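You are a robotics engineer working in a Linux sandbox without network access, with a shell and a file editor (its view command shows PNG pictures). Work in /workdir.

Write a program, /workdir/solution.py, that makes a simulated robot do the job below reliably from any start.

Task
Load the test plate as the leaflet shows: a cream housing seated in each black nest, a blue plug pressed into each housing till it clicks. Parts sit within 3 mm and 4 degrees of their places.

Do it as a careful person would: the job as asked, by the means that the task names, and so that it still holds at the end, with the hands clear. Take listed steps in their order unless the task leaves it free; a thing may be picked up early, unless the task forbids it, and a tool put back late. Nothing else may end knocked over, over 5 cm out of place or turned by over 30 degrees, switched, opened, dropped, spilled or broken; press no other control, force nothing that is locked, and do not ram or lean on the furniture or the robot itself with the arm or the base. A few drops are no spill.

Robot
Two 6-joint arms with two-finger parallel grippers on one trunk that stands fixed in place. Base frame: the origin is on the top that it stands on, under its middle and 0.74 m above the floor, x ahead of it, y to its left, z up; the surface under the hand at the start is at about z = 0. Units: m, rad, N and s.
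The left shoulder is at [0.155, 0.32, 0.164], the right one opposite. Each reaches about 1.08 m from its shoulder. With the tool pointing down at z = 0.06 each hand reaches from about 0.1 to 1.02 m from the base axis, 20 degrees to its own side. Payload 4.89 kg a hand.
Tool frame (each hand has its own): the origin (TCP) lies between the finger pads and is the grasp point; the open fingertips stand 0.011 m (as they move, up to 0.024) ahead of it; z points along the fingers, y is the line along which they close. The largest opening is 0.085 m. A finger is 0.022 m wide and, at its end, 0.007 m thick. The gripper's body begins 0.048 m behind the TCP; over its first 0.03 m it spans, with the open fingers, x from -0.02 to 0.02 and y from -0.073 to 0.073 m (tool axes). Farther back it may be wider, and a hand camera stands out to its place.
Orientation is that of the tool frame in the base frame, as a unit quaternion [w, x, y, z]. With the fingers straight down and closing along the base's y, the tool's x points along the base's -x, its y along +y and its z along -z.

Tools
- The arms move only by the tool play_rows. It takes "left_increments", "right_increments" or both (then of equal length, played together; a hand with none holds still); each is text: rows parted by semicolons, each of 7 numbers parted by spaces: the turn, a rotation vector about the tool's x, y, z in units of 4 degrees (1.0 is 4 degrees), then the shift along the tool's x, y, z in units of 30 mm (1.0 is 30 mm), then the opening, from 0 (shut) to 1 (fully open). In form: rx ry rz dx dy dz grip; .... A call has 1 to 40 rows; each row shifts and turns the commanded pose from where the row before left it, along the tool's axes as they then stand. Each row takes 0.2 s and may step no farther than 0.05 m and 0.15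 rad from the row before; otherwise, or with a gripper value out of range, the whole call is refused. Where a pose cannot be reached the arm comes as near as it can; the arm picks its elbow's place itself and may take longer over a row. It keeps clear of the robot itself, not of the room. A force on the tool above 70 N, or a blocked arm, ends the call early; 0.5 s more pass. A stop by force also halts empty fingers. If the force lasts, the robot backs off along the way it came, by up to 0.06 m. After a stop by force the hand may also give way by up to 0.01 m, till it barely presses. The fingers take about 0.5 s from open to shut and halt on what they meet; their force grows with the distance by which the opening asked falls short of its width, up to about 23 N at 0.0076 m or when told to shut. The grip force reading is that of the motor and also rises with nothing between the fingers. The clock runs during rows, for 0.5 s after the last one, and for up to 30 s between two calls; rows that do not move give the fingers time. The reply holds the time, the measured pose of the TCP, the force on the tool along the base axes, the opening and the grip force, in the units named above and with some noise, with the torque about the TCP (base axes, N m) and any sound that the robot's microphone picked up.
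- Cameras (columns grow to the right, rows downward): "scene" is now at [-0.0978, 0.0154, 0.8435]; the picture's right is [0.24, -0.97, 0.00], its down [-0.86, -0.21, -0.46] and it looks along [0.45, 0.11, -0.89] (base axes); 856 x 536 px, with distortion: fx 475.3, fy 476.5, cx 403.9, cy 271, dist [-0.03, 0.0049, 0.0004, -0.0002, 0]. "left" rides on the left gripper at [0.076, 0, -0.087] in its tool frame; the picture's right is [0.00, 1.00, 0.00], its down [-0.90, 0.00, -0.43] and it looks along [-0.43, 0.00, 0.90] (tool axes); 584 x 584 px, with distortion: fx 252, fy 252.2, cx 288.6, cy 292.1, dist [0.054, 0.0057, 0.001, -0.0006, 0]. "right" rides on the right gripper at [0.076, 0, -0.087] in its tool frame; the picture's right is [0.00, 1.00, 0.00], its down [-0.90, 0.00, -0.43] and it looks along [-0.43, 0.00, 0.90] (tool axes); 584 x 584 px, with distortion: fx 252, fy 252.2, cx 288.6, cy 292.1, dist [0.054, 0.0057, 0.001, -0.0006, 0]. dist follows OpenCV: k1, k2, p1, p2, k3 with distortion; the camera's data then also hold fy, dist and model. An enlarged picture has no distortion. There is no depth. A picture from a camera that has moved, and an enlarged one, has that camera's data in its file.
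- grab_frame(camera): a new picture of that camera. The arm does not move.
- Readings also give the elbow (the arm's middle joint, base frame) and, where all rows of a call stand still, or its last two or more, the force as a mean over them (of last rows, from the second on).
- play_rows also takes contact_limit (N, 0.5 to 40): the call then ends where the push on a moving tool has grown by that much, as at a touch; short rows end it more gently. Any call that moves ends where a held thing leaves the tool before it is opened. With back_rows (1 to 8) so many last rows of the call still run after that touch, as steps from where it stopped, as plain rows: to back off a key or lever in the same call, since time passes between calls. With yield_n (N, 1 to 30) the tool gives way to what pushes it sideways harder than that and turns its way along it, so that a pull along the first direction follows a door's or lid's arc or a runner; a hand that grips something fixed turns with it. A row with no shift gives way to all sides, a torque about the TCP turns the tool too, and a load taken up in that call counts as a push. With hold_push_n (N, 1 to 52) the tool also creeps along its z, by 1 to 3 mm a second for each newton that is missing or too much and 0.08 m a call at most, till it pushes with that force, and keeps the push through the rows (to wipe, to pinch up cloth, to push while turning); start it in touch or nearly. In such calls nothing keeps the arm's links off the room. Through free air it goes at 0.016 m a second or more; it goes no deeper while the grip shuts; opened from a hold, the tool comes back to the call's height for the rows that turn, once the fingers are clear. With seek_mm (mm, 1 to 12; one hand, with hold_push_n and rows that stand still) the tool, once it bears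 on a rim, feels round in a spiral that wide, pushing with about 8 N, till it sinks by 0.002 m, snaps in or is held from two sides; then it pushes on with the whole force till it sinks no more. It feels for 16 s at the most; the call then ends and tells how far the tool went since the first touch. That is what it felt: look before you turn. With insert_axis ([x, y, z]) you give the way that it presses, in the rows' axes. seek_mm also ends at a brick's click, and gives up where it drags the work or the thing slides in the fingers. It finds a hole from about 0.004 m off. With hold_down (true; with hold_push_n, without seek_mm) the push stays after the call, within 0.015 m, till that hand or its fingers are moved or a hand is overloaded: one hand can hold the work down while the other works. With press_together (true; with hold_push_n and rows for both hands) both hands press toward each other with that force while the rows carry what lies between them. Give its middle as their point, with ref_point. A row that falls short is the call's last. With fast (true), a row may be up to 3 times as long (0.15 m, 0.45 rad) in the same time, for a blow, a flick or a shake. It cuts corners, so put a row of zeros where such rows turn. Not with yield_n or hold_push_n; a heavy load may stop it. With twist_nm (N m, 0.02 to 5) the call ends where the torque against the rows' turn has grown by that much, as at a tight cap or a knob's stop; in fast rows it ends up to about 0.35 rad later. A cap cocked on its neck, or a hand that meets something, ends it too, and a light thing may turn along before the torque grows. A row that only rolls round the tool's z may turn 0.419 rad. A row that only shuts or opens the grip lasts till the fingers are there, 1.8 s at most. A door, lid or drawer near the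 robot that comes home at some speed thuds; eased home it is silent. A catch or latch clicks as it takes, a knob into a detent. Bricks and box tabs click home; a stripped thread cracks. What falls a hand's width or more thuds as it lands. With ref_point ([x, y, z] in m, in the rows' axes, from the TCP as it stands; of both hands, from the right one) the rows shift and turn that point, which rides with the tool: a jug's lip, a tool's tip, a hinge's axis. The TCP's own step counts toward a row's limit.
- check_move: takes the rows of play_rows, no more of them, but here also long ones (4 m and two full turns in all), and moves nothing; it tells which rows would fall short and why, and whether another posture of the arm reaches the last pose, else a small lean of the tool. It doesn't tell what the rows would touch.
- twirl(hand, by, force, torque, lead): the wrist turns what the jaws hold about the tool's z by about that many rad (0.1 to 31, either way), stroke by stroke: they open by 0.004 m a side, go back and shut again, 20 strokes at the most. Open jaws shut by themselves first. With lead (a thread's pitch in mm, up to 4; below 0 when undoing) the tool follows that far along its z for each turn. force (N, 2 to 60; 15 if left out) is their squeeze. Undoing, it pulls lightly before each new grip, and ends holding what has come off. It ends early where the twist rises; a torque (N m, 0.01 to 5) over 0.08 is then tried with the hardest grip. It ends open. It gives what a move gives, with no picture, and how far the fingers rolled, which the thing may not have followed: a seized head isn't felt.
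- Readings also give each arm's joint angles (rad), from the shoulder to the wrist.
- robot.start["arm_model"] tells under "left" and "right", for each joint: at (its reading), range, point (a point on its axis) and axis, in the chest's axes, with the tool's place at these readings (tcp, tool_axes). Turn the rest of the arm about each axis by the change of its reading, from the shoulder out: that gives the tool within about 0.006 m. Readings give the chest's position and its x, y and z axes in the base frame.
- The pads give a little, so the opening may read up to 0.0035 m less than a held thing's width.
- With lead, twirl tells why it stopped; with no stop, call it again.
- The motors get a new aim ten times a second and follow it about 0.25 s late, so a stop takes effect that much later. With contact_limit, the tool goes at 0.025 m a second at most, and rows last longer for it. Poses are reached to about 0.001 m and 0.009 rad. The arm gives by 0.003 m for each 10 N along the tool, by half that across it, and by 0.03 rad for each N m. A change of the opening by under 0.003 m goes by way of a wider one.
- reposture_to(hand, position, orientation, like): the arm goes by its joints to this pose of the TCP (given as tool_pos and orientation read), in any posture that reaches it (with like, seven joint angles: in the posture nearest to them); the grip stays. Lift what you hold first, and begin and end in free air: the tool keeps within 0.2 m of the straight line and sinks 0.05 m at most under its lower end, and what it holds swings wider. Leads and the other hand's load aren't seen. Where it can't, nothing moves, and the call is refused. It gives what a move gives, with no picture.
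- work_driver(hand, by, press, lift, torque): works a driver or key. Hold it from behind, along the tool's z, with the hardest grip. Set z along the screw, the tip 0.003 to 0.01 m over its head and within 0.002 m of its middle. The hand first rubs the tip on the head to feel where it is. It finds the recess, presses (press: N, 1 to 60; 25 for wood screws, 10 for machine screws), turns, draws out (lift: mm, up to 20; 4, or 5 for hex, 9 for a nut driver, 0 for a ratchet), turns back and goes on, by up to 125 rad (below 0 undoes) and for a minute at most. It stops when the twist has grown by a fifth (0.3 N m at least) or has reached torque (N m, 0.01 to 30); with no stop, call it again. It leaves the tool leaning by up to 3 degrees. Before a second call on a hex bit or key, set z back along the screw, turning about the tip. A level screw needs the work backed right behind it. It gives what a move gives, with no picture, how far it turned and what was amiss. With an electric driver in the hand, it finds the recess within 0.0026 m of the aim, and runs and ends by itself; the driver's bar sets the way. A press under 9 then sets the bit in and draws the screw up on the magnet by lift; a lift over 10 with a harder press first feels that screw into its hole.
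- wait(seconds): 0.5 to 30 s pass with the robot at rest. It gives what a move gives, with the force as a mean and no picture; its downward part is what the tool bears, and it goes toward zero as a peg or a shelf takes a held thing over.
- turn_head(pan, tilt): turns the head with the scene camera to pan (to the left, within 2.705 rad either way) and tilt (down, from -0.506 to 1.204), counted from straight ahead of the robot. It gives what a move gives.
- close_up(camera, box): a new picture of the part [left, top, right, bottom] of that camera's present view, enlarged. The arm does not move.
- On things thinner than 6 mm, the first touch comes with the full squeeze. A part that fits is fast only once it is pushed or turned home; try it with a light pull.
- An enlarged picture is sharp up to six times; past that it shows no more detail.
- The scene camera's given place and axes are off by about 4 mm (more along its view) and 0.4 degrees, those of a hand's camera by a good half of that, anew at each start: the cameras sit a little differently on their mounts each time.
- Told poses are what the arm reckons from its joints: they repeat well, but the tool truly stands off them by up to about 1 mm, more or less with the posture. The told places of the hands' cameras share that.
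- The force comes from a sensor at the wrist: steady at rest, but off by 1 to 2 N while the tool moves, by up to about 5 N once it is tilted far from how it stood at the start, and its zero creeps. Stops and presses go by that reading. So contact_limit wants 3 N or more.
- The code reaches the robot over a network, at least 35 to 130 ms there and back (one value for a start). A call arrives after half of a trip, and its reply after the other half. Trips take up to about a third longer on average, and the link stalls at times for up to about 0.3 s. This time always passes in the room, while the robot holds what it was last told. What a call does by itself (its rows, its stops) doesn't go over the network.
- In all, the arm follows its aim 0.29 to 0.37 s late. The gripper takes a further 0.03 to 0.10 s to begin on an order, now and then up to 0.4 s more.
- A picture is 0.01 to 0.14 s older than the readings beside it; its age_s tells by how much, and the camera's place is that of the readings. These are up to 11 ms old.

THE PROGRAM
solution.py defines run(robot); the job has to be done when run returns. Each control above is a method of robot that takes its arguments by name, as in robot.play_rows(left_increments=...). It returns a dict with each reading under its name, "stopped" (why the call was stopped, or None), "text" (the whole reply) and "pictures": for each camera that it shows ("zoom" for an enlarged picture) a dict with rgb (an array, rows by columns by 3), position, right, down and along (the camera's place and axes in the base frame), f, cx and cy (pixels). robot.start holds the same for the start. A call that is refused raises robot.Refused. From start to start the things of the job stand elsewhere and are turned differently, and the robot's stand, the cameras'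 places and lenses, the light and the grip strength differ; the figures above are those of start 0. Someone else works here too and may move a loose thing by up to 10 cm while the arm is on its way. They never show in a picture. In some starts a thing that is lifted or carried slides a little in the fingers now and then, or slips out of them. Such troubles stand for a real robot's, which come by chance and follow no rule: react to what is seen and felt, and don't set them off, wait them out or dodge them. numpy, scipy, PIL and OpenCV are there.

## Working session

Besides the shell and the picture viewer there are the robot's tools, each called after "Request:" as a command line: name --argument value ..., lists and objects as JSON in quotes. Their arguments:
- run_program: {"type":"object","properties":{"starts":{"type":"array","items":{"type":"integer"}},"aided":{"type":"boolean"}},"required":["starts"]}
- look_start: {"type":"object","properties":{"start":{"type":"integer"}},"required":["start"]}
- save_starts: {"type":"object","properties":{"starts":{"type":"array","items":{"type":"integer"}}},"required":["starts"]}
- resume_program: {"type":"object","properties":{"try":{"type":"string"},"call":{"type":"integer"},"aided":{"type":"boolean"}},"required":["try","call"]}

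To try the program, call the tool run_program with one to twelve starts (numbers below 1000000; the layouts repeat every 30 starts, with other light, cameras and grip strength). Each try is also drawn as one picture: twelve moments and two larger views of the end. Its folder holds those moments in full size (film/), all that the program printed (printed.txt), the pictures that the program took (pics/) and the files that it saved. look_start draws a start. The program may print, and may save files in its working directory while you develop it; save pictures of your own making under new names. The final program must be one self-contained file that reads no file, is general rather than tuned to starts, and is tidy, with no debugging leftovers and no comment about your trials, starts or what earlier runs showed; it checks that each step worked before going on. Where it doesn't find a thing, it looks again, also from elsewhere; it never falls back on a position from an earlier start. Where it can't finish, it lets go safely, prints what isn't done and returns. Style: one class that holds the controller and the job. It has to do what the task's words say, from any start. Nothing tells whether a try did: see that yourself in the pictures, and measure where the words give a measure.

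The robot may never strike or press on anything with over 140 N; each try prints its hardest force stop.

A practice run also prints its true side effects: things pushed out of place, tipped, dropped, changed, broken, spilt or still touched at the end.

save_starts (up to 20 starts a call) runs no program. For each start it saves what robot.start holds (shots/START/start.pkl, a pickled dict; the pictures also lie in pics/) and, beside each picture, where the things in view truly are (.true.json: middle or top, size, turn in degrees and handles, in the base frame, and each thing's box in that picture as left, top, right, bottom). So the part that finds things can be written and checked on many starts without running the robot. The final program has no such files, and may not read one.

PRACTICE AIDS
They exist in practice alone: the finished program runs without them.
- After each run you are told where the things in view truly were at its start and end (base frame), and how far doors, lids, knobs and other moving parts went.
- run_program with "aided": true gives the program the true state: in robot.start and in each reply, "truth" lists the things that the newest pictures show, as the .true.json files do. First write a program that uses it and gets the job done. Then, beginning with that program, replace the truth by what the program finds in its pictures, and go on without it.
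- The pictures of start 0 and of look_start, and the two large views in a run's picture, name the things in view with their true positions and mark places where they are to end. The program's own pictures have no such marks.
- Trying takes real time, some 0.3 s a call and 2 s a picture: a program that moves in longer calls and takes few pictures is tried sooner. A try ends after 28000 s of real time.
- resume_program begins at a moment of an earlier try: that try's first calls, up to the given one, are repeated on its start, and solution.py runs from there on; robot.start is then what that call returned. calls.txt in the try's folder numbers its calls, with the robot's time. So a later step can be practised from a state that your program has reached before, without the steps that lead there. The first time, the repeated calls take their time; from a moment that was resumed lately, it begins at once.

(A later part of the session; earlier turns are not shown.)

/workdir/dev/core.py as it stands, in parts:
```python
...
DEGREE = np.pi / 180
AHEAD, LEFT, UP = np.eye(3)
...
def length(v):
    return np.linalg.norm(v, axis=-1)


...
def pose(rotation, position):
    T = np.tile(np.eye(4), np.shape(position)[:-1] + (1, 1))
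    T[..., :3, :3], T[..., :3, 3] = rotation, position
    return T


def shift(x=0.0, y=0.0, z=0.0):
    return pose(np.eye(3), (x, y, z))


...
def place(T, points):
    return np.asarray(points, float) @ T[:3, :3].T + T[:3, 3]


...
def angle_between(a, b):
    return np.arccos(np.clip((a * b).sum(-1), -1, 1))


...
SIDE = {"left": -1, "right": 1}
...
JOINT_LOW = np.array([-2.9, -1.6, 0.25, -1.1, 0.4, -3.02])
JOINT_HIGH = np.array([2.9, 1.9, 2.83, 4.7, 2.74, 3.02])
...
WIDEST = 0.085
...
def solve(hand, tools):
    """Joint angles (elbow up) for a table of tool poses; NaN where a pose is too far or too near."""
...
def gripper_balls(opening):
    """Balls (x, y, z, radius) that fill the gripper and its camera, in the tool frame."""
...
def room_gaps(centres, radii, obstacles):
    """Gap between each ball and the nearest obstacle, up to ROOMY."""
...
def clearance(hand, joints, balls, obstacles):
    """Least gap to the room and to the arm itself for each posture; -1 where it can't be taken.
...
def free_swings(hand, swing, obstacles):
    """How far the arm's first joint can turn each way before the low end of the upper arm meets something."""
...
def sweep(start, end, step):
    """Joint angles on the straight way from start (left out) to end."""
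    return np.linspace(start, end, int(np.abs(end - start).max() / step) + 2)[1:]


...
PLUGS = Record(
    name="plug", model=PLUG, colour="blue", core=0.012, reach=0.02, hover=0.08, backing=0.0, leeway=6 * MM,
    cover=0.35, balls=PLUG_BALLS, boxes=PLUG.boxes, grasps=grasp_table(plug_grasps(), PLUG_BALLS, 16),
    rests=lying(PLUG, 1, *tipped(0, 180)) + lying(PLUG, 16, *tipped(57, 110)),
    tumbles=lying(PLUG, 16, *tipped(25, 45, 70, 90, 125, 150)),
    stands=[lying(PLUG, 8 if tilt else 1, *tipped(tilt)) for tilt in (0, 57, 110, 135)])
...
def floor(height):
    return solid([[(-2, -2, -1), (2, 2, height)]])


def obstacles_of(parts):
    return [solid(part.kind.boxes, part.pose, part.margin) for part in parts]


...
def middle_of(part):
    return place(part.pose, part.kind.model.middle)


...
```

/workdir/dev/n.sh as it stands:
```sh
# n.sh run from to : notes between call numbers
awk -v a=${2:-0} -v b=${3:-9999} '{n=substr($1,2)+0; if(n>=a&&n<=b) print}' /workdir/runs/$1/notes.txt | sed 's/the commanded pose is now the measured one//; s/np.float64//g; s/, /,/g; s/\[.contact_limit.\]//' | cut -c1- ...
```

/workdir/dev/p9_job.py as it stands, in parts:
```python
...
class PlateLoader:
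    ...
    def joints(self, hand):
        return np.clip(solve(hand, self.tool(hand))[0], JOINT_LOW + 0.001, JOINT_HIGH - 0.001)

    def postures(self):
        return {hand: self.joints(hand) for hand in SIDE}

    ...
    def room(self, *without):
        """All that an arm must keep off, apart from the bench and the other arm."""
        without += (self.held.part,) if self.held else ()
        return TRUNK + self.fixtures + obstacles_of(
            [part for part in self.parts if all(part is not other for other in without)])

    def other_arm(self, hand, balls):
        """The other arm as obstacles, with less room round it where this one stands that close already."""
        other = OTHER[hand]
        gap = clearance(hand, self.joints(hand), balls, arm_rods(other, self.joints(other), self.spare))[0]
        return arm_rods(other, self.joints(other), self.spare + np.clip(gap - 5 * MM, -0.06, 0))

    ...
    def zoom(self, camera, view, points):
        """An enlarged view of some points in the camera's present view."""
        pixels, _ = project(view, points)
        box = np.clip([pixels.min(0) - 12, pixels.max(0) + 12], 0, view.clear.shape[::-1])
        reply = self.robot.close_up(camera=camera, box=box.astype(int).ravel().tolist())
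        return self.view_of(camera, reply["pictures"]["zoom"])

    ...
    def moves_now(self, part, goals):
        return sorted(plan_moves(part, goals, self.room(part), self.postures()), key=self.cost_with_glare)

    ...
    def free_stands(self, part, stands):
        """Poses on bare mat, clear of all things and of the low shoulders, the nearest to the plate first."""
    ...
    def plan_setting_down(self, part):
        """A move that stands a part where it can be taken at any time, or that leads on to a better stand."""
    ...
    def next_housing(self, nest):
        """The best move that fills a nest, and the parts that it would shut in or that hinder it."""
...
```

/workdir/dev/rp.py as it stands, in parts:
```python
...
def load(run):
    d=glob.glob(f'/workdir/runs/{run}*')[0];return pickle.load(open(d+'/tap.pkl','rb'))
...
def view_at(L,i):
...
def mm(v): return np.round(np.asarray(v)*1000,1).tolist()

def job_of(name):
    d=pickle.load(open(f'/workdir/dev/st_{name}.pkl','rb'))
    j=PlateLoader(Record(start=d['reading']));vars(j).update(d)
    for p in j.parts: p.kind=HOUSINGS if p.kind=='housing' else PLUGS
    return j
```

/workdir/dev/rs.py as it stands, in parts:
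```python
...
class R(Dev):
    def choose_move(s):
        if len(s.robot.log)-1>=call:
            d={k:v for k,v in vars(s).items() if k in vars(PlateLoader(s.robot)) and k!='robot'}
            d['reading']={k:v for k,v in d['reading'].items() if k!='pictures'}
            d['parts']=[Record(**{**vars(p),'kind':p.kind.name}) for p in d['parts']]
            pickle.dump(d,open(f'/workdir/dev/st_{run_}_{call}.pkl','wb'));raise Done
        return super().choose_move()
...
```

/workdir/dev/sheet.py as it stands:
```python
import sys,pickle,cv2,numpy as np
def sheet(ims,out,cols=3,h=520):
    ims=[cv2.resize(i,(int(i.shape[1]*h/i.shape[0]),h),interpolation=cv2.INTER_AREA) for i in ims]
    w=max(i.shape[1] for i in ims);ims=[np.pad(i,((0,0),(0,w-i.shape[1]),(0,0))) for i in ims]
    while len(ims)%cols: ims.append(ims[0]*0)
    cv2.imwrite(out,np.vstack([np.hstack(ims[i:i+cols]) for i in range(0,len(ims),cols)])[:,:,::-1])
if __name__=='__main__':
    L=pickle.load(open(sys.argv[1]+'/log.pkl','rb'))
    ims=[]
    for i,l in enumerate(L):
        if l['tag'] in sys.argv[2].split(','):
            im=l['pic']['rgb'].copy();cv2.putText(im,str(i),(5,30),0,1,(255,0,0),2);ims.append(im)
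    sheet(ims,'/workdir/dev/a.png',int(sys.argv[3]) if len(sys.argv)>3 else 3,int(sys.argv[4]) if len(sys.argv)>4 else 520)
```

```bash
cd /workdir/dev; cat > w5.py <<'E'
exec(open('rp.py').read())
import collections
def why(j,part,hand):
    kind=part.kind;G=kind.grasps;T=part.pose;tools=T@G.tool
    lean=angle_between(tools[:,:3,2],-UP)
    obs=j.room(part);names=['trunk']*4+['plate','leaflet','walls']+[p.kind.name+str(mm(middle_of(p)[:2])) for p in j.parts if p is not part]
    sw=free_swings(hand,j.joints(hand)[0],obs+obstacles_of([part]))
    print(hand,'swing',round(j.joints(hand)[0],2),np.round(sw,2))
    out=[]
    for k in np.flatnonzero(lean<75*DEGREE):
        q=solve(hand,tools[k])[0]
        if not ((q>JOINT_LOW)&(q<JOINT_HIGH)).all(): continue
        res=[]
        for nm,TT,balls in (('shut',tools[k],G.shut[k]),('open',tools[k],G.open[k]),('back',tools[k]@shift(z=-kind.hover/3),G.open[k]),('hover',tools[k]@shift(z=-kind.hover),G.open[k])):
            qq=solve(hand,TT)[0]
            res.append((clearance(hand,qq,balls,[])[0],nm,'self'))
            for n,o in zip(names+['floor'],obs+[floor(0)]):
                g=clearance(hand,qq,balls,[o])[0]
                if g<res[0][0] : 
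                    gb=room_gaps(place(TT,balls[:,:3]),balls[:,3],[o])
                    res.append((g,nm,n+(f'/ball{gb.argmin()-len(gb)}' if abs(gb.min()-g)<1e-4 else '/arm')))
        res.sort()
        out.append((res[0][0],k,lean[k],q[0],res[:1]+[r for r in res if r[2].split('/')[0]!=res[0][2].split('/')[0]][:1]))
    out.sort(key=lambda o:-o[0])
    for g,k,l,s,res in out[:6]: print('  g',k,'w',round(G.width[k]*1000),'lean',round(l/DEGREE),'swing',round(s,2),[(round(a*1000),b,c) for a,b,c in res])
for name,pt in (('034_start105_99',(0.42,0.18)),('034_start108_95',(0.32,0.32)),('034_start112_76',(0.2,0.545)),('034_start109_277',(0.475,0.52))):
    j=job_of(name);part=min(j.parts,key=lambda p:length(middle_of(p)[:2]-pt)+(0.05 if p.kind is PLUGS else 0))
    print('==',name,part.kind.name,mm(middle_of(part)),'leaflet',mm(j.fixtures[1].pose[:3,3]),'plate',mm(j.plate[:3,3]))
    for hand in SIDE: why(j,part,hand)
E
python w5.py
```

```text
== 034_start105_99 housing [420.4, 181.0, 27.1] leaflet [480.7, 395.3, 0.6] plate [304.8, 366.5, -0.0]
left swing 0.27 [-0.65  2.9 ]
  g 49 w 18 lean 13 swing 0.31 [(-5, 'open', 'leaflet/ball-35'), (19, 'shut', 'floor/ball-33')]
  g 53 w 18 lean 13 swing 0.31 [(-5, 'open', 'leaflet/ball-56'), (19, 'shut', 'floor/ball-58')]
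  g 57 w 18 lean 4 swing 0.18 [(-5, 'open', 'leaflet/ball-24'), (20, 'shut', 'floor/ball-35')]
  g 61 w 18 lean 4 swing 0.18 [(-5, 'open', 'leaflet/ball-43'), (20, 'shut', 'floor/ball-56')]
  g 69 w 18 lean 18 swing 0.03 [(-12, 'open', 'leaflet/ball-40'), (18, 'shut', 'floor/ball-56')]
  g 65 w 18 lean 18 swing 0.03 [(-12, 'open', 'leaflet/ball-21'), (18, 'shut', 'floor/ball-35')]
right swing 0.92 [-0.16  2.9 ]
  g 69 w 18 lean 18 swing 0.83 [(-12, 'open', 'leaflet/ball-40'), (18, 'shut', 'floor/ball-56')]
  g 65 w 18 lean 18 swing 0.83 [(-12, 'open', 'leaflet/ball-21'), (18, 'shut', 'floor/ball-35')]
  g 57 w 18 lean 4 swing 0.8 [(-13, 'open', 'walls/arm'), (-5, 'open', 'leaflet/ball-24')]
  g 61 w 18 lean 4 swing 0.8 [(-13, 'open', 'walls/arm'), (-5, 'open', 'leaflet/ball-43')]
  g 49 w 18 lean 13 swing 0.77 [(-125, 'open', 'walls/arm'), (-5, 'open', 'leaflet/ball-35')]
  g 53 w 18 lean 13 swing 0.77 [(-125, 'open', 'walls/arm'), (-5, 'open', 'leaflet/ball-56')]
== 034_start108_95 housing [321.0, 323.9, 49.1] leaflet [509.6, 30.8, -0.1] plate [355.8, 114.7, -0.0]
left swing 0.15 [-2.9  2.9]
  g 61 w 18 lean 13 swing 0.16 [(-13, 'open', 'housing[334.9, 226.1]/ball-43'), (13, 'open', 'plate/ball-6')]
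  g 57 w 18 lean 13 swing 0.16 [(-13, 'open', 'housing[334.9, 226.1]/ball-24'), (6, 'open', 'plate/ball-4')]
  g 49 w 18 lean 20 swing 0.18 [(-16, 'open', 'housing[334.9, 226.1]/ball-19'), (17, 'open', 'plate/ball-29')]
  g 69 w 18 lean 19 swing 0.13 [(-25, 'open', 'housing[334.9, 226.1]/ball-41'), (1, 'open', 'plate/ball-9')]
  g 65 w 18 lean 19 swing 0.13 [(-25, 'open', 'housing[334.9, 226.1]/ball-22'), (-5, 'open', 'plate/ball-4')]
  g 77 w 18 lean 32 swing 0.1 [(-26, 'open', 'housing[334.9, 226.1]/ball-45'), (-16, 'open', 'plate/ball-9')]
right swing 0.95 [-0.53  2.9 ]
  g 57 w 18 lean 13 swing 0.96 [(-13, 'open', 'housing[334.9, 226.1]/ball-24'), (6, 'open', 'plate/ball-4')]
  g 61 w 18 lean 13 swing 0.96 [(-13, 'open', 'housing[334.9, 226.1]/ball-43'), (13, 'open', 'plate/ball-6')]
  g 49 w 18 lean 20 swing 1.04 [(-16, 'open', 'housing[334.9, 226.1]/ball-19'), (17, 'open', 'plate/ball-29')]
  g 53 w 18 lean 20 swing 1.04 [(-16, 'open', 'housing[334.9, 226.1]/ball-46'), (17, 'open', 'plate/ball-55')]
  g 65 w 18 lean 19 swing 0.89 [(-25, 'open', 'housing[334.9, 226.1]/ball-22'), (-5, 'open', 'plate/ball-4')]
  g 69 w 18 lean 19 swing 0.89 [(-25, 'open', 'housing[334.9, 226.1]/ball-41'), (1, 'open', 'plate/ball-9')]
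== 034_start112_76 housing [200.1, 546.0, 64.6] leaflet [565.7, 402.0, 0.0] plate [303.5, 363.6, -0.0]
left swing 0.85 [-1.43  2.9 ]
  g 104 w 51 lean 61 swing -1.62 [(7, 'open', 'housing[297.7, 666.2]/ball-21'), (24, 'shut', 'floor/ball-58')]
  g 119 w 51 lean 16 swing -1.61 [(-17, 'open', 'self')]
  g 110 w 51 lean 31 swing -1.61 [(-21, 'open', 'self')]
  g 111 w 51 lean 31 swing -1.61 [(-31, 'open', 'self')]
  g 118 w 51 lean 16 swing -1.6 [(-33, 'open', 'self')]
  g 122 w 51 lean 2 swing -1.59 [(-44, 'open', 'self')]
right swing 0.96 [-0.14  2.9 ]
  g 17 w 51 lean 29 swing 1.23 [(-13, 'open', 'trunk/arm'), (25, 'shut', 'plate/ball-58')]
  g 19 w 51 lean 29 swing 1.23 [(-13, 'open', 'trunk/arm'), (25, 'shut', 'plate/ball-33')]
  g 18 w 51 lean 29 swing 1.25 [(-40, 'open', 'trunk/arm'), (30, 'back', 'self')]
  g 16 w 51 lean 29 swing 1.25 [(-40, 'open', 'trunk/arm'), (30, 'back', 'self')]
  g 21 w 51 lean 59 swing 1.17 [(-40, 'open', 'plate/arm'), (24, 'open', 'trunk/arm')]
  g 23 w 51 lean 59 swing 1.17 [(-40, 'open', 'plate/arm'), (18, 'open', 'floor/ball-6')]
== 034_start109_277 plug [475.1, 521.8, 13.9] leaflet [497.2, 529.3, 0.6] plate [354.6, 416.0, 0.0]
left swing -0.47 [-1.18  2.9 ]
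  g 500 w 29 lean 22 swing -0.78 [(-2, 'open', 'plate/ball-5'), (-1, 'open', 'leaflet/ball-58')]
  g 392 w 29 lean 24 swing -0.36 [(-3, 'open', 'leaflet/ball-35'), (-3, 'open', 'plate/ball-5')]
  g 554 w 29 lean 42 swing -0.87 [(-7, 'open', 'leaflet/ball-55'), (-6, 'open', 'floor/ball-56')]
  g 501 w 29 lean 20 swing -0.66 [(-7, 'open', 'plate/ball-6'), (-5, 'open', 'leaflet/ball-2')]
  g 532 w 30 lean 3 swing -0.57 [(-8, 'open', 'leaflet/ball-58'), (0, 'back', 'plate/ball-17')]
  g 92 w 30 lean 3 swing -0.57 [(-8, 'open', 'leaflet/ball-33'), (0, 'back', 'plate/ball-44')]
right swing 1.0 [-0.54  2.9 ]
  g 835 w 29 lean 33 swing 1.05 [(-23, 'back', 'plate/ball-9'), (-19, 'open', 'trunk/arm')]
  g 391 w 29 lean 33 swing 1.05 [(-23, 'back', 'plate/ball-9'), (-19, 'open', 'trunk/arm')]
  g 849 w 30 lean 33 swing 1.06 [(-25, 'back', 'plate/ball-9'), (-22, 'open', 'housing[333.9, 525.1]/ball-4')]
  g 861 w 30 lean 33 swing 1.06 [(-25, 'back', 'plate/ball-9'), (-21, 'open', 'trunk/arm')]
  g 191 w 26 lean 33 swing 1.06 [(-25, 'back', 'plate/ball-9'), (-18, 'open', 'trunk/arm')]
  g 622 w 26 lean 33 swing 1.06 [(-25, 'back', 'plate/ball-9'), (-18, 'open', 'trunk/arm')]
```

```bash
cd /workdir/runs; for d in 02[6-9]* 03[0-4]*; do [ -f $d/notes.txt ] || continue; awk -v d=$d -v nd="$(grep -c 'not done' $d/printed.txt)" '/INJECTED/{inj=1} /MOVE /{m=$4" "$5" "$6" "$7" "$8" "$9} /PLAY the .* slipped/{ if(!inj) print d, $1, m, "at", $9,$10,$11, "notdone", nd; inj=0}' $d/notes.txt; done; echo; for d in 02[6-9] 03{0,1,2,3,4}; do :; done; ls | cut -c1-3 | uniq -c | tail -10; grep -l INJECTED */notes.txt | cut -c1-3 | uniq -c
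```

```text
028_start47 [57 left housing [190.5, 631.3] > 0 at [167.1, 625.4, 124.0] notdone 1
028_start59 [34 left housing [146.3, 806.5] > 0 at [128.0, 790.8, 112.1] notdone 5
029_start71 [47 left housing [340.2, 726.0] > 1 at [341.7, 703.5, 117.2] notdone 0
029_start75 [68 left housing [416.2, 367.2] > 2 at [420.5, 300.8, 152.1] notdone 0
030_start56 [88 right plug [439.7, 47.1] > 0 at [401.9, 298.3, 150.1] notdone 0
030_start56 [117 left plug [435.2, 310.7] > 0 at [434.6, 309.8, 70.1] notdone 0
031_start74 [47 left housing [186.1, 651.8] > 0 at [185.8, 631.5, 128.2] notdone 0
031_start76 [91 right plug [471.7, 212.4] > 0 at [457.0, 352.5, 103.6] notdone 0
031_start81 [29 right housing [479.7, 207.8] > 0 at [493.4, 270.7, 151.3] notdone 5
031_start81 [64 right housing [332.8, 398.1] > 1 at [332.3, 379.0, 117.9] notdone 5
032_start73 [31 right housing [133.1, 276.8] > 0 at [255.7, 220.0, 137.3] notdone 0
032_start78 [143 left housing [334.1, 116.8] > 1 at [316.2, 113.4, 145.2] notdone 0
032_start81 [29 right housing [479.6, 207.4] > 0 at [492.1, 269.8, 152.9] notdone 0
032_start92 [40 left housing [380.6, 798.7] > 0 at [380.8, 776.3, 116.3] notdone 0
033_start96 [124 left plug [492.2, 234.8] > 1 at [495.7, 332.5, 96.4] notdone 0
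034_start109 [242 left plug [490.3, 230.0] > 0 at [373.8, 533.0, 203.5] notdone 1
034_start113 [142 left plug [446.3, 41.5] > 0 at [425.6, 170.9, 194.2] notdone 0

      4 025
      1 026
      1 027
      6 028
      8 029
     12 030
     12 031
     12 032
     12 033
     12 034
      5 028
     12 034
```

```bash
cd /workdir/dev; python rs.py 034_start108 112 | tail -1; cat > w6.py <<'E'
exec(open('w5.py').read().split('for name,pt in')[0])
j=job_of('034_start108_112');part=min(j.parts,key=lambda p:length(middle_of(p)[:2]-(0.32,0.32)))
for hand in SIDE: why(j,part,hand)
print([ (p.kind.name,mm(middle_of(p)),p.nest,p.handled) for p in j.parts])
best,h=j.next_housing(0);print(best.cost,[mm(middle_of(p)) for p in h])
for r,st in enumerate(part.kind.stands):
    F=j.free_stands(part,st);M=j.moves_now(part,F);print(r,len(F),len(M),[ (m.hand,round(m.cost,2),m.first) for m in M[:4]])
print(j.plan_setting_down(part))
j=job_of('034_start110_21')
print({h:np.round(j.joints(h),2) for h in SIDE})
m=j.choose_move();print(m.hand,{h:np.round(q,2) for h,q in m.postures.items()})
obs=j.room();print(free_swings('left',j.joints('left')[0],obs))
balls=gripper_balls(WIDEST)
for q in sweep(j.joints('left'),m.postures['left'],0.15):
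    print(np.round(q,2),[round(1000*clearance('left',q,balls,[o])[0]) for o in obs],round(1000*clearance('left',q,balls,j.other_arm('left',balls))[0]))
E
python w6.py
```

```text
done 034_start108
left swing -0.29 [-2.9  2.9]
  g 49 w 18 lean 20 swing 0.18 [(17, 'open', 'plate/ball-29'), (30, 'back', 'self')]
  g 61 w 18 lean 13 swing 0.16 [(13, 'open', 'plate/ball-6'), (30, 'back', 'self')]
  g 57 w 18 lean 13 swing 0.16 [(6, 'open', 'plate/ball-4'), (30, 'back', 'self')]
  g 69 w 18 lean 19 swing 0.13 [(1, 'open', 'plate/ball-9'), (30, 'back', 'self')]
  g 65 w 18 lean 19 swing 0.13 [(-5, 'open', 'plate/ball-4'), (30, 'back', 'self')]
  g 77 w 18 lean 32 swing 0.1 [(-16, 'open', 'plate/ball-9'), (20, 'hover', 'leaflet/ball-6')]
right swing 0.95 [-0.53  2.9 ]
  g 49 w 18 lean 20 swing 1.04 [(17, 'open', 'plate/ball-29'), (30, 'back', 'self')]
  g 53 w 18 lean 20 swing 1.04 [(17, 'open', 'plate/ball-55'), (30, 'back', 'self')]
  g 61 w 18 lean 13 swing 0.96 [(13, 'open', 'plate/ball-6'), (30, 'back', 'self')]
  g 57 w 18 lean 13 swing 0.96 [(6, 'open', 'plate/ball-4'), (30, 'back', 'self')]
  g 69 w 18 lean 19 swing 0.89 [(1, 'open', 'plate/ball-9'), (30, 'back', 'self')]
  g 65 w 18 lean 19 swing 0.89 [(-5, 'open', 'plate/ball-4'), (30, 'back', 'self')]
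[('housing', [336.3, 114.8, 83.2], 1, 1), ('housing', [580.0, 439.7, 51.8], None, 2), ('plug', [107.5, 0.6, 14.0], None, 0), ('plug', [147.4, -127.8, 14.0], None, 0), ('plug', [194.9, -51.8, 14.0], None, 0), ('housing', [321.0, 323.9, 49.1], None, 0)]
0.20105627292774333 [[321.0, 323.9, 49.1]]
0 21 0 []
1 32 0 []
2 0 0 []
None
{'left': array([-0.2 , -0.24,  0.99,  0.76,  1.57,  0.  ]), 'right': array([0.76, 0.34, 1.4 , 1.67, 1.64, 0.77])}
right {'right': array([0.94, 0.5 , 1.63, 2.13, 1.57, 0.94]), 'left': array([ 0.6 , -0.24,  0.99,  0.76,  1.57, -0.  ])}
[np.float64(-2.9), np.float64(2.9)]
[-0.07 -0.24  0.99  0.76  1.57  0.  ] [30, 30, 30, 30, 30, 30, 30, -14, 30, 30, 30, 30, 30] 30
[ 0.07 -0.24  0.99  0.76  1.57  0.  ] [30, 30, 30, 30, 30, 30, 30, -4, 30, 30, 30, 30, 30] 30
[ 0.2  -0.24  0.99  0.76  1.57  0.  ] [30, 30, 30, 30, 30, 30, 30, 14, 30, 30, 30, 30, 30] 30
[ 0.33 -0.24  0.99  0.76  1.57  0.  ] [30, 30, 30, 30, 30, 30, 30, 30, 30, 30, 30, 30, 30] 30
[ 0.47 -0.24  0.99  0.76  1.57  0.  ] [30, 30, 30, 30, 30, 30, 30, 30, 30, 30, 30, 30, 30] 30
[ 0.6  -0.24  0.99  0.76  1.57 -0.  ] [30, 30, 30, 30, 30, 30, 30, 30, 30, 30, 30, 30, 30] 30
```

```bash
cd /workdir; grep -v "plate \[" runs/034_start104/notes.txt | awk '/INJECTED/{f=1} f' | sed 's/np.float64//g; s/, /,/g; s/\[.contact_limit.\]//' | cut -c1-170 | grep -E "place|MOVE|INJ|RECOV|stop|ran|found"
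```

```text
[48 t149] INJECTED DROP [233.4,552.1,142.4]
[49 t150] RECOVER RuntimeError: the housing has slipped out
[58 t162] found housing[249.9,536.5,47.6] y-178.9 t91.6 | err[-1.1,0.5,0.6] y-179.0 t92
[61 t176] MOVE left housing [249.1,588.2] > None [436.9,756.9] cost 3.20 lean 31 g112 4.8s
[74 t211]   stop left [0.1,-0.2,7.7] [1.9,-4.5,2.8] [] 
[78 t216] MOVE left housing [435.0,755.4] > None [80.0,120.0] cost 3.62 lean 30 g104 7.7s
[91 t266]   stop left [-0.1,-0.1,4.5] [0.7,2.4,-0.2] [] 
[95 t271] MOVE left housing [479.2,180.7] > 0 [284.7,474.5] cost 0.73 lean 15 g118 8.0s
[108 t312]   stop left [0.4,-0.6,4.5] [-0.2,0.4,-0.4] [] 
[112 t317] place housing[283.0,475.6,83.2] y179.8 t0.0 | err[-1.0,0.6,0.2] y-180.0 t0 [0.54] 0.98
[112 t317] MOVE left housing [408.6,436.0] > 1 [284.7,365.9] cost 1.90 lean 2 g124 5.2s
[126 t356]   stop left [-0.0,-0.2,3.2] [0.9,0.0,1.3] [] 
[130 t361] place housing[283.8,365.8,83.2] y179.6 t0.0 | err[-1.2,-0.2,0.2] y180.0 t0 [0.56] 0.98
[130 t361] MOVE left housing [79.2,121.3] > 2 [284.5,255.7] cost 0.45 lean 1 g4 2.1s
[144 t392]   stop left [-0.3,-0.3,3.0] [0.2,-0.3,0.5] [] 
[148 t397] place housing[283.6,254.7,83.2] y179.7 t0.0 | err[-0.4,-0.3,0.2] y180.0 t0 [0.54] 0.98
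[148 t397] MOVE left plug [78.9,197.1] > 0 [287.9,475.6] cost 1.01 lean 22 g655 6.0s
[160 t427] place housing[283.2,475.8,83.2] y179.7 t0.0 | err[-0.8,0.8,0.2] y-180.0 t0 [0.53] 0.95
[164 t434]   stop left [-0.5,0.2,12.1] [-0.3,1.7,1.5] ['heard: snap'] 
[168 t438] place plug[288.2,475.2,116.5] y179.7 t0.0 | err[-0.8,0.2,0.5] y-80.0 t0 [0.54] 0.89
[168 t438] MOVE right plug [416.5,321.1] > 1 [288.7,365.7] cost 0.44 lean 2 g5 1.6s
[181 t466] place housing[283.5,365.6,83.2] y179.9 t0.0 | err[-1.5,-0.4,0.2] y180.0 t0 [0.59] 0.97
[185 t474]   stop left [0.7,0.0,7.4] [0.5,0.4,1.4] ['heard: snap'] 
[189 t478] place plug[289.1,365.5,116.5] y179.9 t0.0 | err[-0.9,0.5,0.5] y-75.0 t0 [0.54] 0.91
[189 t478] MOVE left plug [447.4,53.6] > 2 [288.5,254.7] cost 0.48 lean 2 g761 0.7s
[199 t504] INJECTED DROP [392.4,161.9,171.5]
[200 t506] RECOVER RuntimeError: the plug has slipped out
[209 t517] found plug[414.0,201.2,10.7] y-67.0 t113.9 | err[-1.0,0.2,-2.3] y-119.0 t111
[209 t517] MOVE left plug [418.9,190.4] > None [140.0,127.8] cost 0.98 lean 6 g23 16.4s
[223 t560]   stop left [-0.1,0.3,5.8] [0.4,0.1,0.7] [] 
[228 t564] MOVE right plug [135.4,127.1] > None [147.7,132.3] cost 1.73 lean 31 g26 14.2s
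[243 t612]   stop left [0.2,0.2,5.6] [1.4,1.3,1.1] [] 
[248 t616] MOVE right plug [149.6,132.5] > 2 [288.5,254.7] cost 1.61 lean 17 g1 1.0s
[260 t637] place housing[285.7,254.9,83.2] y-179.8 t0.0 | err[1.7,-0.1,0.2] y180.0 t0 [0.57] 0.98
[264 t644]   stop left [-0.3,1.0,13.9] [1.3,1.7,1.6] [] 
[265 t658]   stop left [-6.0,-4.8,-7.9] [1.3,1.8,1.3] ['heard: snap'] ['hold_push_n','seek_mm','insert_axis']
[269 t662] place plug[287.5,255.7,116.5] y-179.8 t0.0 | err[-0.5,5.7,0.5] y-177.0 t0 [0.32] 0.81
```

```bash
cd /workdir/runs; for d in 03[0-4]*; do grep -h "place housing" $d/notes.txt | sed 's/, /,/g' | awk -v d=$d '{y=$7; sub("y","",y); y=y<0?-y:y; if (y<178.5) print d,$0}'; done | cut -c1-150
```

```text
(no output)
```

```bash
cd /workdir; ls runs/034_start104; sh dev/n.sh 034_start104 248 275; cd dev; cat > w7.py <<'E'
exec(open('rp.py').read())
L=load('034_start104')
for i in (263,264,265): print(i,[l[:500] for l in L[i][2]['text'].split('\n') if not l.startswith(('left','right','chest','head','t:','truth','  ','{'))][:6])
ims=[]
for i in range(257,len(L)):
    if L[i][0] in ('grab_frame','close_up'):
        v=view_at(L,i);ims.append(v.rgb)
        print(i,[(t['name'][-7:],mm(t['centre']),t['yaw'],t['tilt']) for t in v.truth if ('housing' in t['name'] or 'test plug' in t['name']) and t['centre'][1]<0.3])
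sheet(ims,'a.png',3,584)
E
python w7.py
```

```text
calls.txt
film
film.png
notes.txt
pics
printed.txt
solution.py
tap.pkl
[248 t616] again plug[142.3,141.2,16.2] y135.1 t60.6 | err[0.3,0.2,1.2] y172.0 t59 ([0.54],[]) ([0.7],[0.57,0.38,0.34])
[248 t616] MOVE right plug [149.6,132.5] > 2 [288.5,254.7] cost 1.61 lean 17 g1 1.0s
[253 t622] again plug[141.6,141.6,16.1] y134.6 t57.4 | err[-0.4,0.6,1.1] y172.0 t59 ([0.58],[]) ([0.8],[])
[256 t630]   grip 0.018
[260 t637] plate [304.8,365.8] 0.04 [0.78]
[260 t637] place housing[285.7,254.9,83.2] y-179.8 t0.0 | err[1.7,-0.1,0.2] y180.0 t0 [0.57] 0.98
[261 t637] held plug[283.3,256.9,168.9] y179.6 t0.7 | err[-4.7,0.9,-1.1] y-180.0 t2 0.91 moved [-2.5,0.7,5.4] [ 0.   0.7 -0. ]
[264 t644]   stop left [-0.3,1.0,13.9] [1.3,1.7,1.6] [] 
[265 t658]   stop left [-6.0,-4.8,-7.9] [1.3,1.8,1.3] ['heard: snap'] ['hold_push_n','seek_mm','insert_axis']
[269 t662] plate [304.5,365.9] 0.02 [0.72]
[269 t662] place plug[287.5,255.7,116.5] y-179.8 t0.0 | err[-0.5,5.7,0.5] y-177.0 t0 [0.32] 0.81
263 []
264 ["stopped in row 9 (right hand): the force on the tool changed by as much as was asked; the commanded pose now lies on the row's line, as far along as the tool got"]
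265 ['the right tool went since the first touch: [-0.0064, -0.0046, -0.0077]', 'heard: snap', 'stopped in row 9 (right hand): it sank and bears again, or is held from two sides; the commanded pose is now the measured one']
260 [('housing', [284.0, 255.0, 83.0], 180.0, 0), ('st plug', [288.0, 256.0, 170.0], -180.0, 2)]
261 [('housing', [284.0, 255.0, 83.0], 180.0, 0), ('st plug', [288.0, 256.0, 170.0], -180.0, 2)]
269 [('housing', [283.0, 251.0, 83.0], 174.0, 0), ('st plug', [288.0, 250.0, 116.0], -177.0, 0)]
```

View /workdir/dev/a.png

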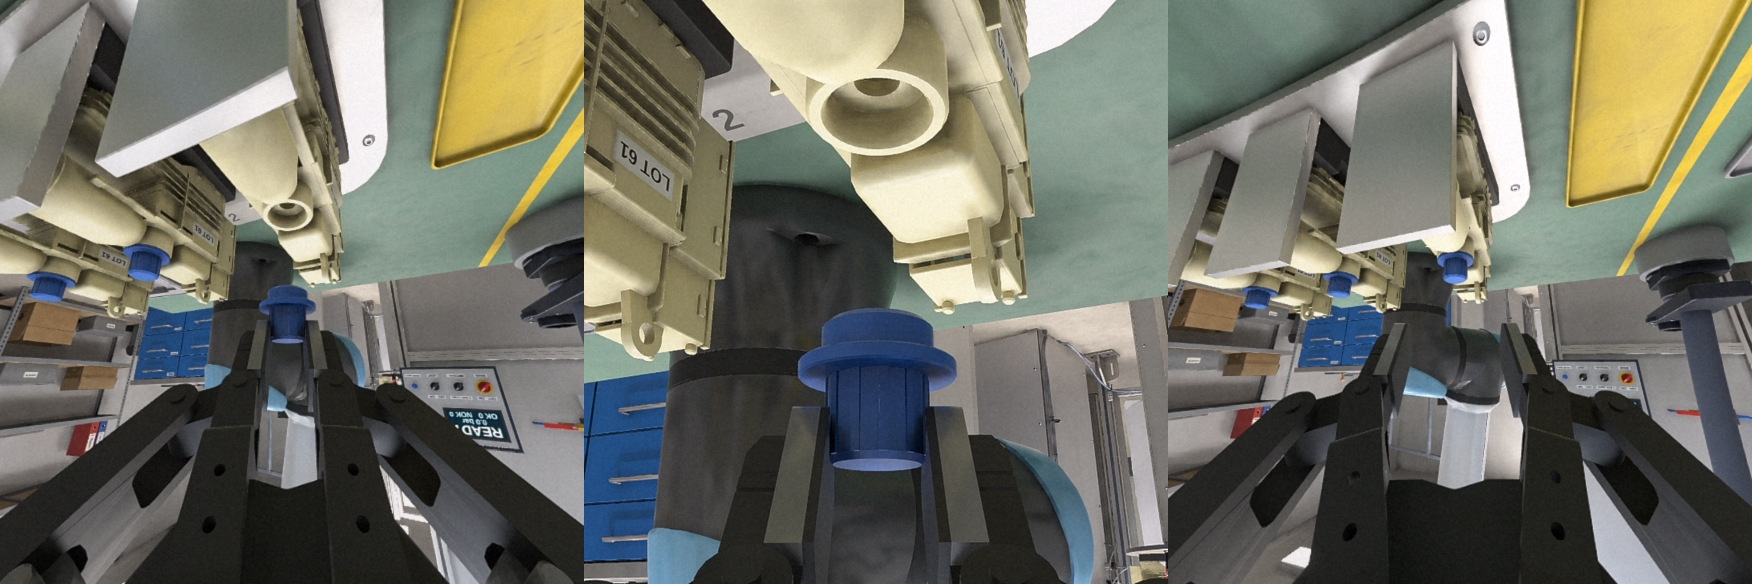

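```bash
cd /workdir/runs; grep -h -c "heard: snap" 03[0-4]*/notes.txt | paste -sd+ | bc; grep "hold_push_n" 0{29,30,31,32,33,34}*/notes.txt | sed 's/np.float64//g; s/, /,/g' | cut -c1-130; cd ../dev; cat > w8.py <<'E'
import pickle,glob,numpy as np
for d in sorted(glob.glob('/workdir/runs/03[1-4]*')):
    L=pickle.load(open(d+'/tap.pkl','rb'))
    last={};plate=None
    for n,a,r in L:
        tr=r.get('truth') or [];tr=tr.get('things',[]) if isinstance(tr,dict) else tr
        for t in tr:
            if 'plate' in t['name']: plate=np.array(t['centre'])
    py=[l for l in open(d+'/notes.txt') if ' plate [' in l]
    P=np.median([[float(v) for v in l.split('plate [')[1].split(']')[0].split(',')[:2]] for l in py],0)
    P=np.round((P-(5,15))/50)*50+(5,15)
    for n,a,r in L:
        tr=r.get('truth') or [];tr=tr.get('things',[]) if isinstance(tr,dict) else tr
        for t in tr:
            if 'housing' in t['name'] and abs(t['centre'][2]-0.083)<0.002:
                c=np.array(t['centre'][:2])*1000-P+(20,0);k=round(c[1]/110);c[1]-=110*k
                last[k]=(round(c[0]),round(c[1]),round((t['yaw'])%360-180))
    if any(np.hypot(x,y)>1.9 or abs(a)>1 for x,y,a in last.values()): print(d[14:],P,last)
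E
python w8.py
```

```text
031_start89/notes.txt:[116 t335]   stop left [-0.4,-2.1,-7.5] [0.8,1.3,3.7] ['heard: snap'] ['hold_push_n','seek_mm','insert_axis'
032_start90/notes.txt:[103 t256]   stop left [-0.2,-0.4,-6.0] [0.8,-0.2,1.3] ['heard: snap'] ['hold_push_n','seek_mm','insert_axis
034_start104/notes.txt:[265 t658]   stop left [-6.0,-4.8,-7.9] [1.3,1.8,1.3] ['heard: snap'] ['hold_push_n','seek_mm','insert_axis
034_start106/notes.txt:[115 t311]   stop left [-0.8,-1.6,-10.1] [-1.0,-0.3,1.2] ['heard: snap'] ['hold_push_n','seek_mm','insert_a
031_start66 [355. 415.] {1: (-2, 0, 1), 0: (-1, 0, 0), -1: (-1, -1, 0)}
031_start72 [355. 165.] {1: (-1, -1, 0), 0: (0, -1, 0), -1: (0, -2, 0)}
031_start76 [355. 165.] {1: (-2, 1, 0), 0: (-1, 1, 0), -1: (-1, 0, 0)}
031_start89 [355. 515.] {1: (0, -2, 0), 0: (0, 0, 0), -1: (0, 1, 0)}
032_start78 [355. 115.] {1: (-1, 2, 1), 0: (0, 2, 0), -1: (-1, 0, 0)}
032_start81 [355. 115.] {1: (-1, 1, 1), 0: (1, 0, 0), -1: (-2, 0, 1)}
032_start83 [355. 115.] {1: (1, -1, 0), 0: (-1, -2, 0), -1: (1, -2, 0)}
032_start86 [355. 115.] {1: (-2, -1, 0), 0: (-2, -1, 0), -1: (-1, -1, 0)}
032_start87 [355. 115.] {1: (-3, -1, -1), 0: (-2, 1, 0), -1: (-1, 0, 0)}
032_start90 [305.  65.] {1: (1, 2, 0), 0: (0, 0, 0), -1: (0, 0, 0)}
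032_start91 [355. 115.] {1: (-2, 0, 0), 0: (-1, 0, 0), -1: (-2, -1, 0)}
033_start102 [355. 165.] {1: (0, 0, 0), 0: (-1, 0, -1), -1: (-2, 0, 0)}
033_start95 [355. 415.] {1: (-2, -1, -1), 0: (0, -1, -1), -1: (0, -1, 0)}
033_start97 [305. 115.] {1: (-2, 1, 0), 0: (0, -1, 0), -1: (0, -1, 0)}
033_start98 [355. 115.] {1: (0, 1, 0), 0: (0, 2, 0), -1: (0, 0, 0)}
033_start99 [355. 115.] {1: (0, 0, 0), 0: (0, 2, 0), -1: (0, 0, 0)}
034_start103 [355.  65.] {1: (0, 0, 1), 0: (-2, -1, 0), -1: (-1, 0, 0)}
034_start104 [305. 365.] {1: (-1, 0, 0), 0: (0, 1, 0), -1: (-2, -4, -6)}
034_start106 [355. 165.] {1: (-1, -3, -3), 0: (0, -1, 0), -1: (0, -1, 0)}
034_start109 [355. 415.] {1: (0, 0, -1), -2: (301, 39, 176), 0: (-1, 2, 0), -1: (1, 1, 0)}
034_start110 [355.  65.] {1: (1, 1, 0), 0: (-2, 0, 1), -1: (0, -1, 0)}
034_start114 [355.  65.] {1: (-3, 3, 2), 0: (0, 2, 0), -1: (-1, -1, 0)}bash: bc: command not found
numpy/_core/fromnumeric.py:3860: RuntimeWarning: Mean of empty slice.
  return _methods._mean(a, axis=axis, dtype=dtype,
numpy/_core/_methods.py:144: RuntimeWarning: invalid value encountered in scalar divide
  ret = ret.dtype.type(ret / rcount)
```

```bash
cd /workdir/dev; ls ../start0 ../start0/pics ../shots 2>/dev/null | head -30; python - <<'E'
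import json,glob
f=sorted(glob.glob('/workdir/shots/*/pics/*scene*.true.json'))[0]
d=json.load(open(f));print(f,type(d))
th=d['things'] if isinstance(d,dict) else d
if isinstance(d,dict): print({k:v for k,v in d.items() if k!='things'})
for t in th:
    if not any(w in t['name'] for w in ('diaph','plunger','cap')): print(t)
E
```

```text
../shots:
0
1
10
11
12
13
14
15
16
17
18
19
2
20
21
22
23
24
25
26
27
28
29
3
4
5
6
7
8
/workdir/shots/0/pics/000_scene.true.json <class 'dict'>
{'time_s': 0.0}
{'name': 'valve housing', 'centre': [0.104, 0.216, 0.052], 'size': [0.148, 0.052, 0.104], 'yaw': 8.0, 'tilt': 0, 'foot_top_z': [0.0, 0.104], 'box': [292, 304, 337, 401]}
{'name': 'valve housing', 'centre': [0.307, 0.367, 0.06], 'size': [0.148, 0.052, 0.104], 'yaw': -91.0, 'tilt': 0, 'foot_top_z': [0.007, 0.113], 'box': [282, 220, 316, 264]}
{'name': 'valve housing', 'centre': [0.483, 0.418, 0.057], 'size': [0.148, 0.052, 0.104], 'yaw': 0.0, 'tilt': 7, 'foot_top_z': [-0.003, 0.117], 'box': [259, 122, 304, 199]}
{'name': 'test plug', 'centre': [0.361, -0.152, 0.017], 'size': [0.029, 0.029, 0.026], 'yaw': -5.0, 'tilt': 0, 'foot_top_z': [0.004, 0.03], 'box': [532, 271, 547, 286]}
{'name': 'test plug', 'centre': [0.103, 0.02, 0.013], 'size': [0.029, 0.029, 0.026], 'yaw': 11.0, 'tilt': 0, 'foot_top_z': [0.0, 0.026], 'box': [416, 379, 433, 393]}
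{'name': 'test plug', 'centre': [0.158, -0.005, 0.013], 'size': [0.029, 0.029, 0.026], 'yaw': 151.0, 'tilt': 0, 'foot_top_z': [0.0, 0.026], 'box': [437, 353, 453, 369]}
{'name': 'leaflet', 'centre': [0.527, 0.042, 0.133], 'size': [0.42, 0.193, 0.265], 'yaw': -90.0, 'tilt': 0, 'foot_top_z': [0.0, 0.265], 'box': [351, 59, 601, 253]}
{'name': 'pocket tray', 'centre': [0.307, 0.365, 0.011], 'size': [0.18, 0.296, 0.022], 'yaw': -91.0, 'tilt': 0, 'foot_top_z': [0.0, 0.022], 'box': [268, 184, 344, 326]}
```

View /workdir/runs/034_start114/film.png

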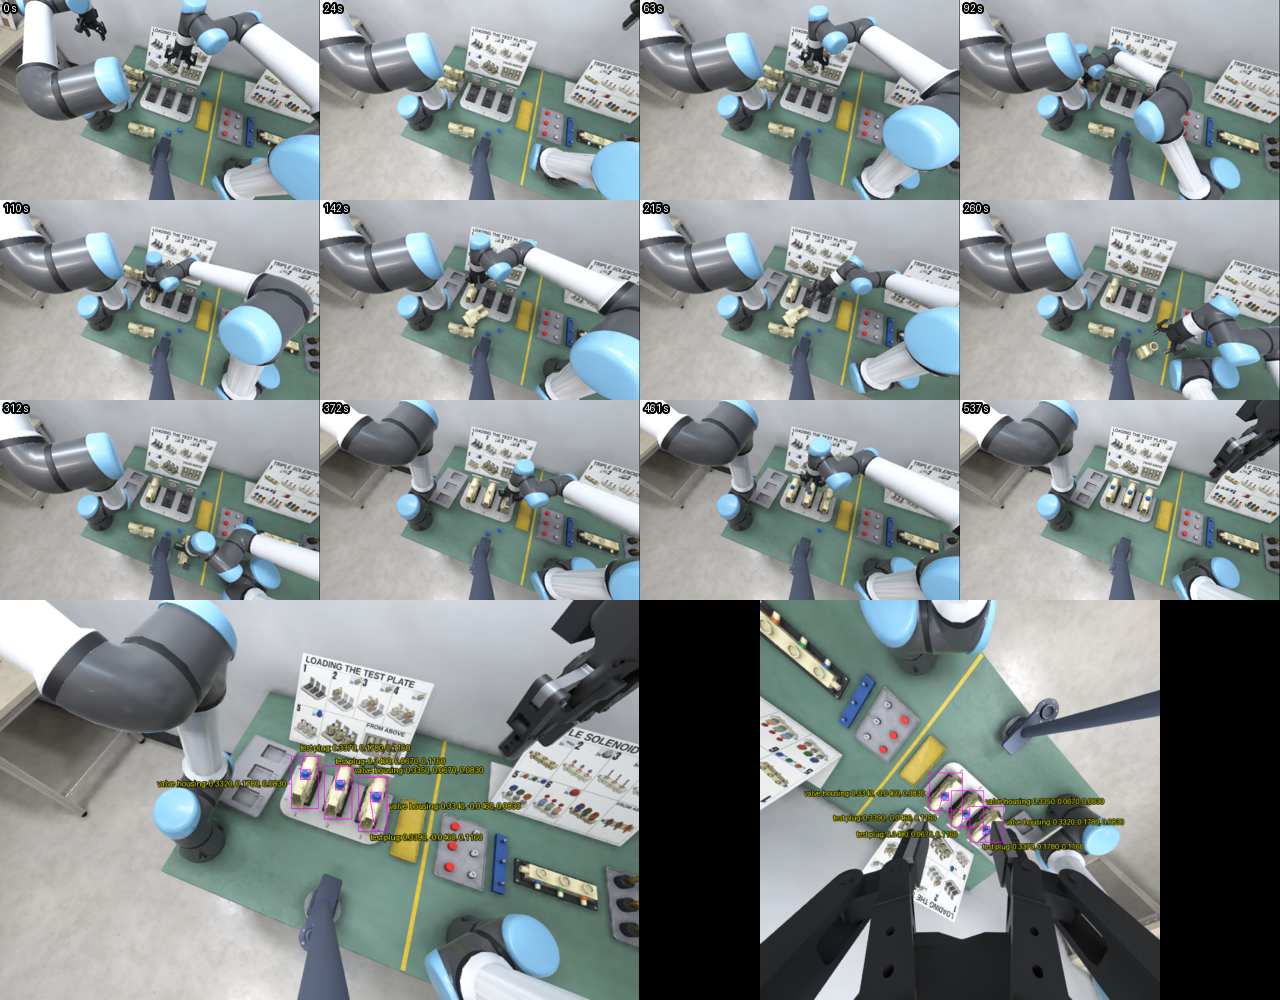

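```bash
cd /workdir; ls runs | head -40; ls runs/001*/pics runs/002*/pics runs/003*/pics | head -80; ls dev/*.png
```

```text
002_start1
004_start0
005_start24
006_start24
007_start24
007_start54
008_start23
009_start84
010_start84
011_start84
012_start36
012_start38
012_start40
012_start43
012_start44
012_start46
013_start37
014_start39
014_start40
014_start43
014_start46
015_start30
015_start38
015_start41
015_start44
015_start46
015_start51
015_start58
015_start59
016_start24
017_start30
018_start30
019_start30
019_start31
019_start33
020_start32
020_start33
020_start34
020_start35
020_start36
runs/002_start1/pics:
000_left.json
000_left.png
000_right.json
000_right.png
000_scene.json
000_scene.png
dev/a.png
dev/b.png
dev/fit_g.png
dev/fit_h.png
dev/fit_p.png
dev/m0.png
dev/m1.png
dev/m2.png
dev/m3.png
dev/m4.pngls: cannot access 'runs/001*/pics': No such file or directory
ls: cannot access 'runs/003*/pics': No such file or directory
```

View /workdir/start0/pics/000_scene.png

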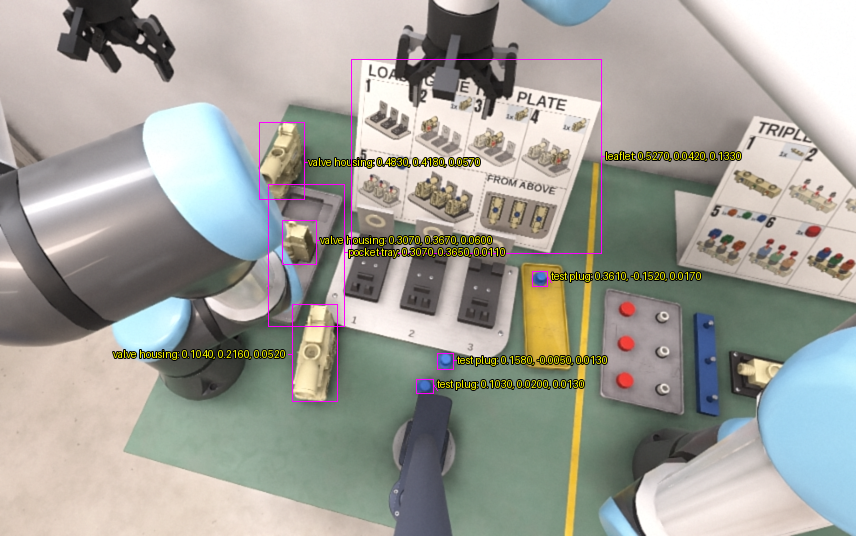

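```bash
cd /workdir; for d in runs/00[4-9]* runs/01[01]* runs/016* runs/017*; do echo $d $(ls $d/pics | grep -c zoom.png) $(ls $d | tr '\n' ' '); done; cd dev; python - <<'E'
import glob,cv2,numpy as np
from sheet import sheet
fs=sorted(glob.glob('/workdir/runs/00[4-9]*/pics/*zoom.png'))
print(len(fs));ims=[]
for k,f in enumerate(fs[:48]):
    im=cv2.imread(f)[...,::-1].copy();im=cv2.resize(im,(260,260));cv2.putText(im,f.split('/')[3][:3]+f.split('/')[-1][:3],(3,20),0,.7,(255,0,0),2);ims.append(im)
sheet(ims,'a.png',8,240)
E
```

```text
runs/004_start0 9 calls.txt film film.png pics printed.txt solution.py
runs/005_start24 11 calls.txt film film.png log.pkl pics printed.txt solution.py
runs/006_start24 6 calls.txt film film.png log.pkl pics printed.txt solution.py
runs/007_start24 0 calls.txt film film.png log.pkl pics printed.txt solution.py
runs/007_start54 0 calls.txt film film.png log.pkl pics printed.txt solution.py
runs/008_start23 15 calls.txt film film.png log.pkl pics printed.txt solution.py
runs/009_start84 17 calls.txt film film.png log.pkl pics printed.txt solution.py
runs/010_start84 2 calls.txt film film.png pics printed.txt probe.pkl solution.py
runs/011_start84 6 calls.txt film film.png log.pkl pics printed.txt solution.py
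runs/016_start24 0 calls.txt film film.png pics printed.txt probe.pkl solution.py
runs/017_start30 0 calls.txt film film.png notes.txt pics printed.txt solution.py tap.pkl
58
```

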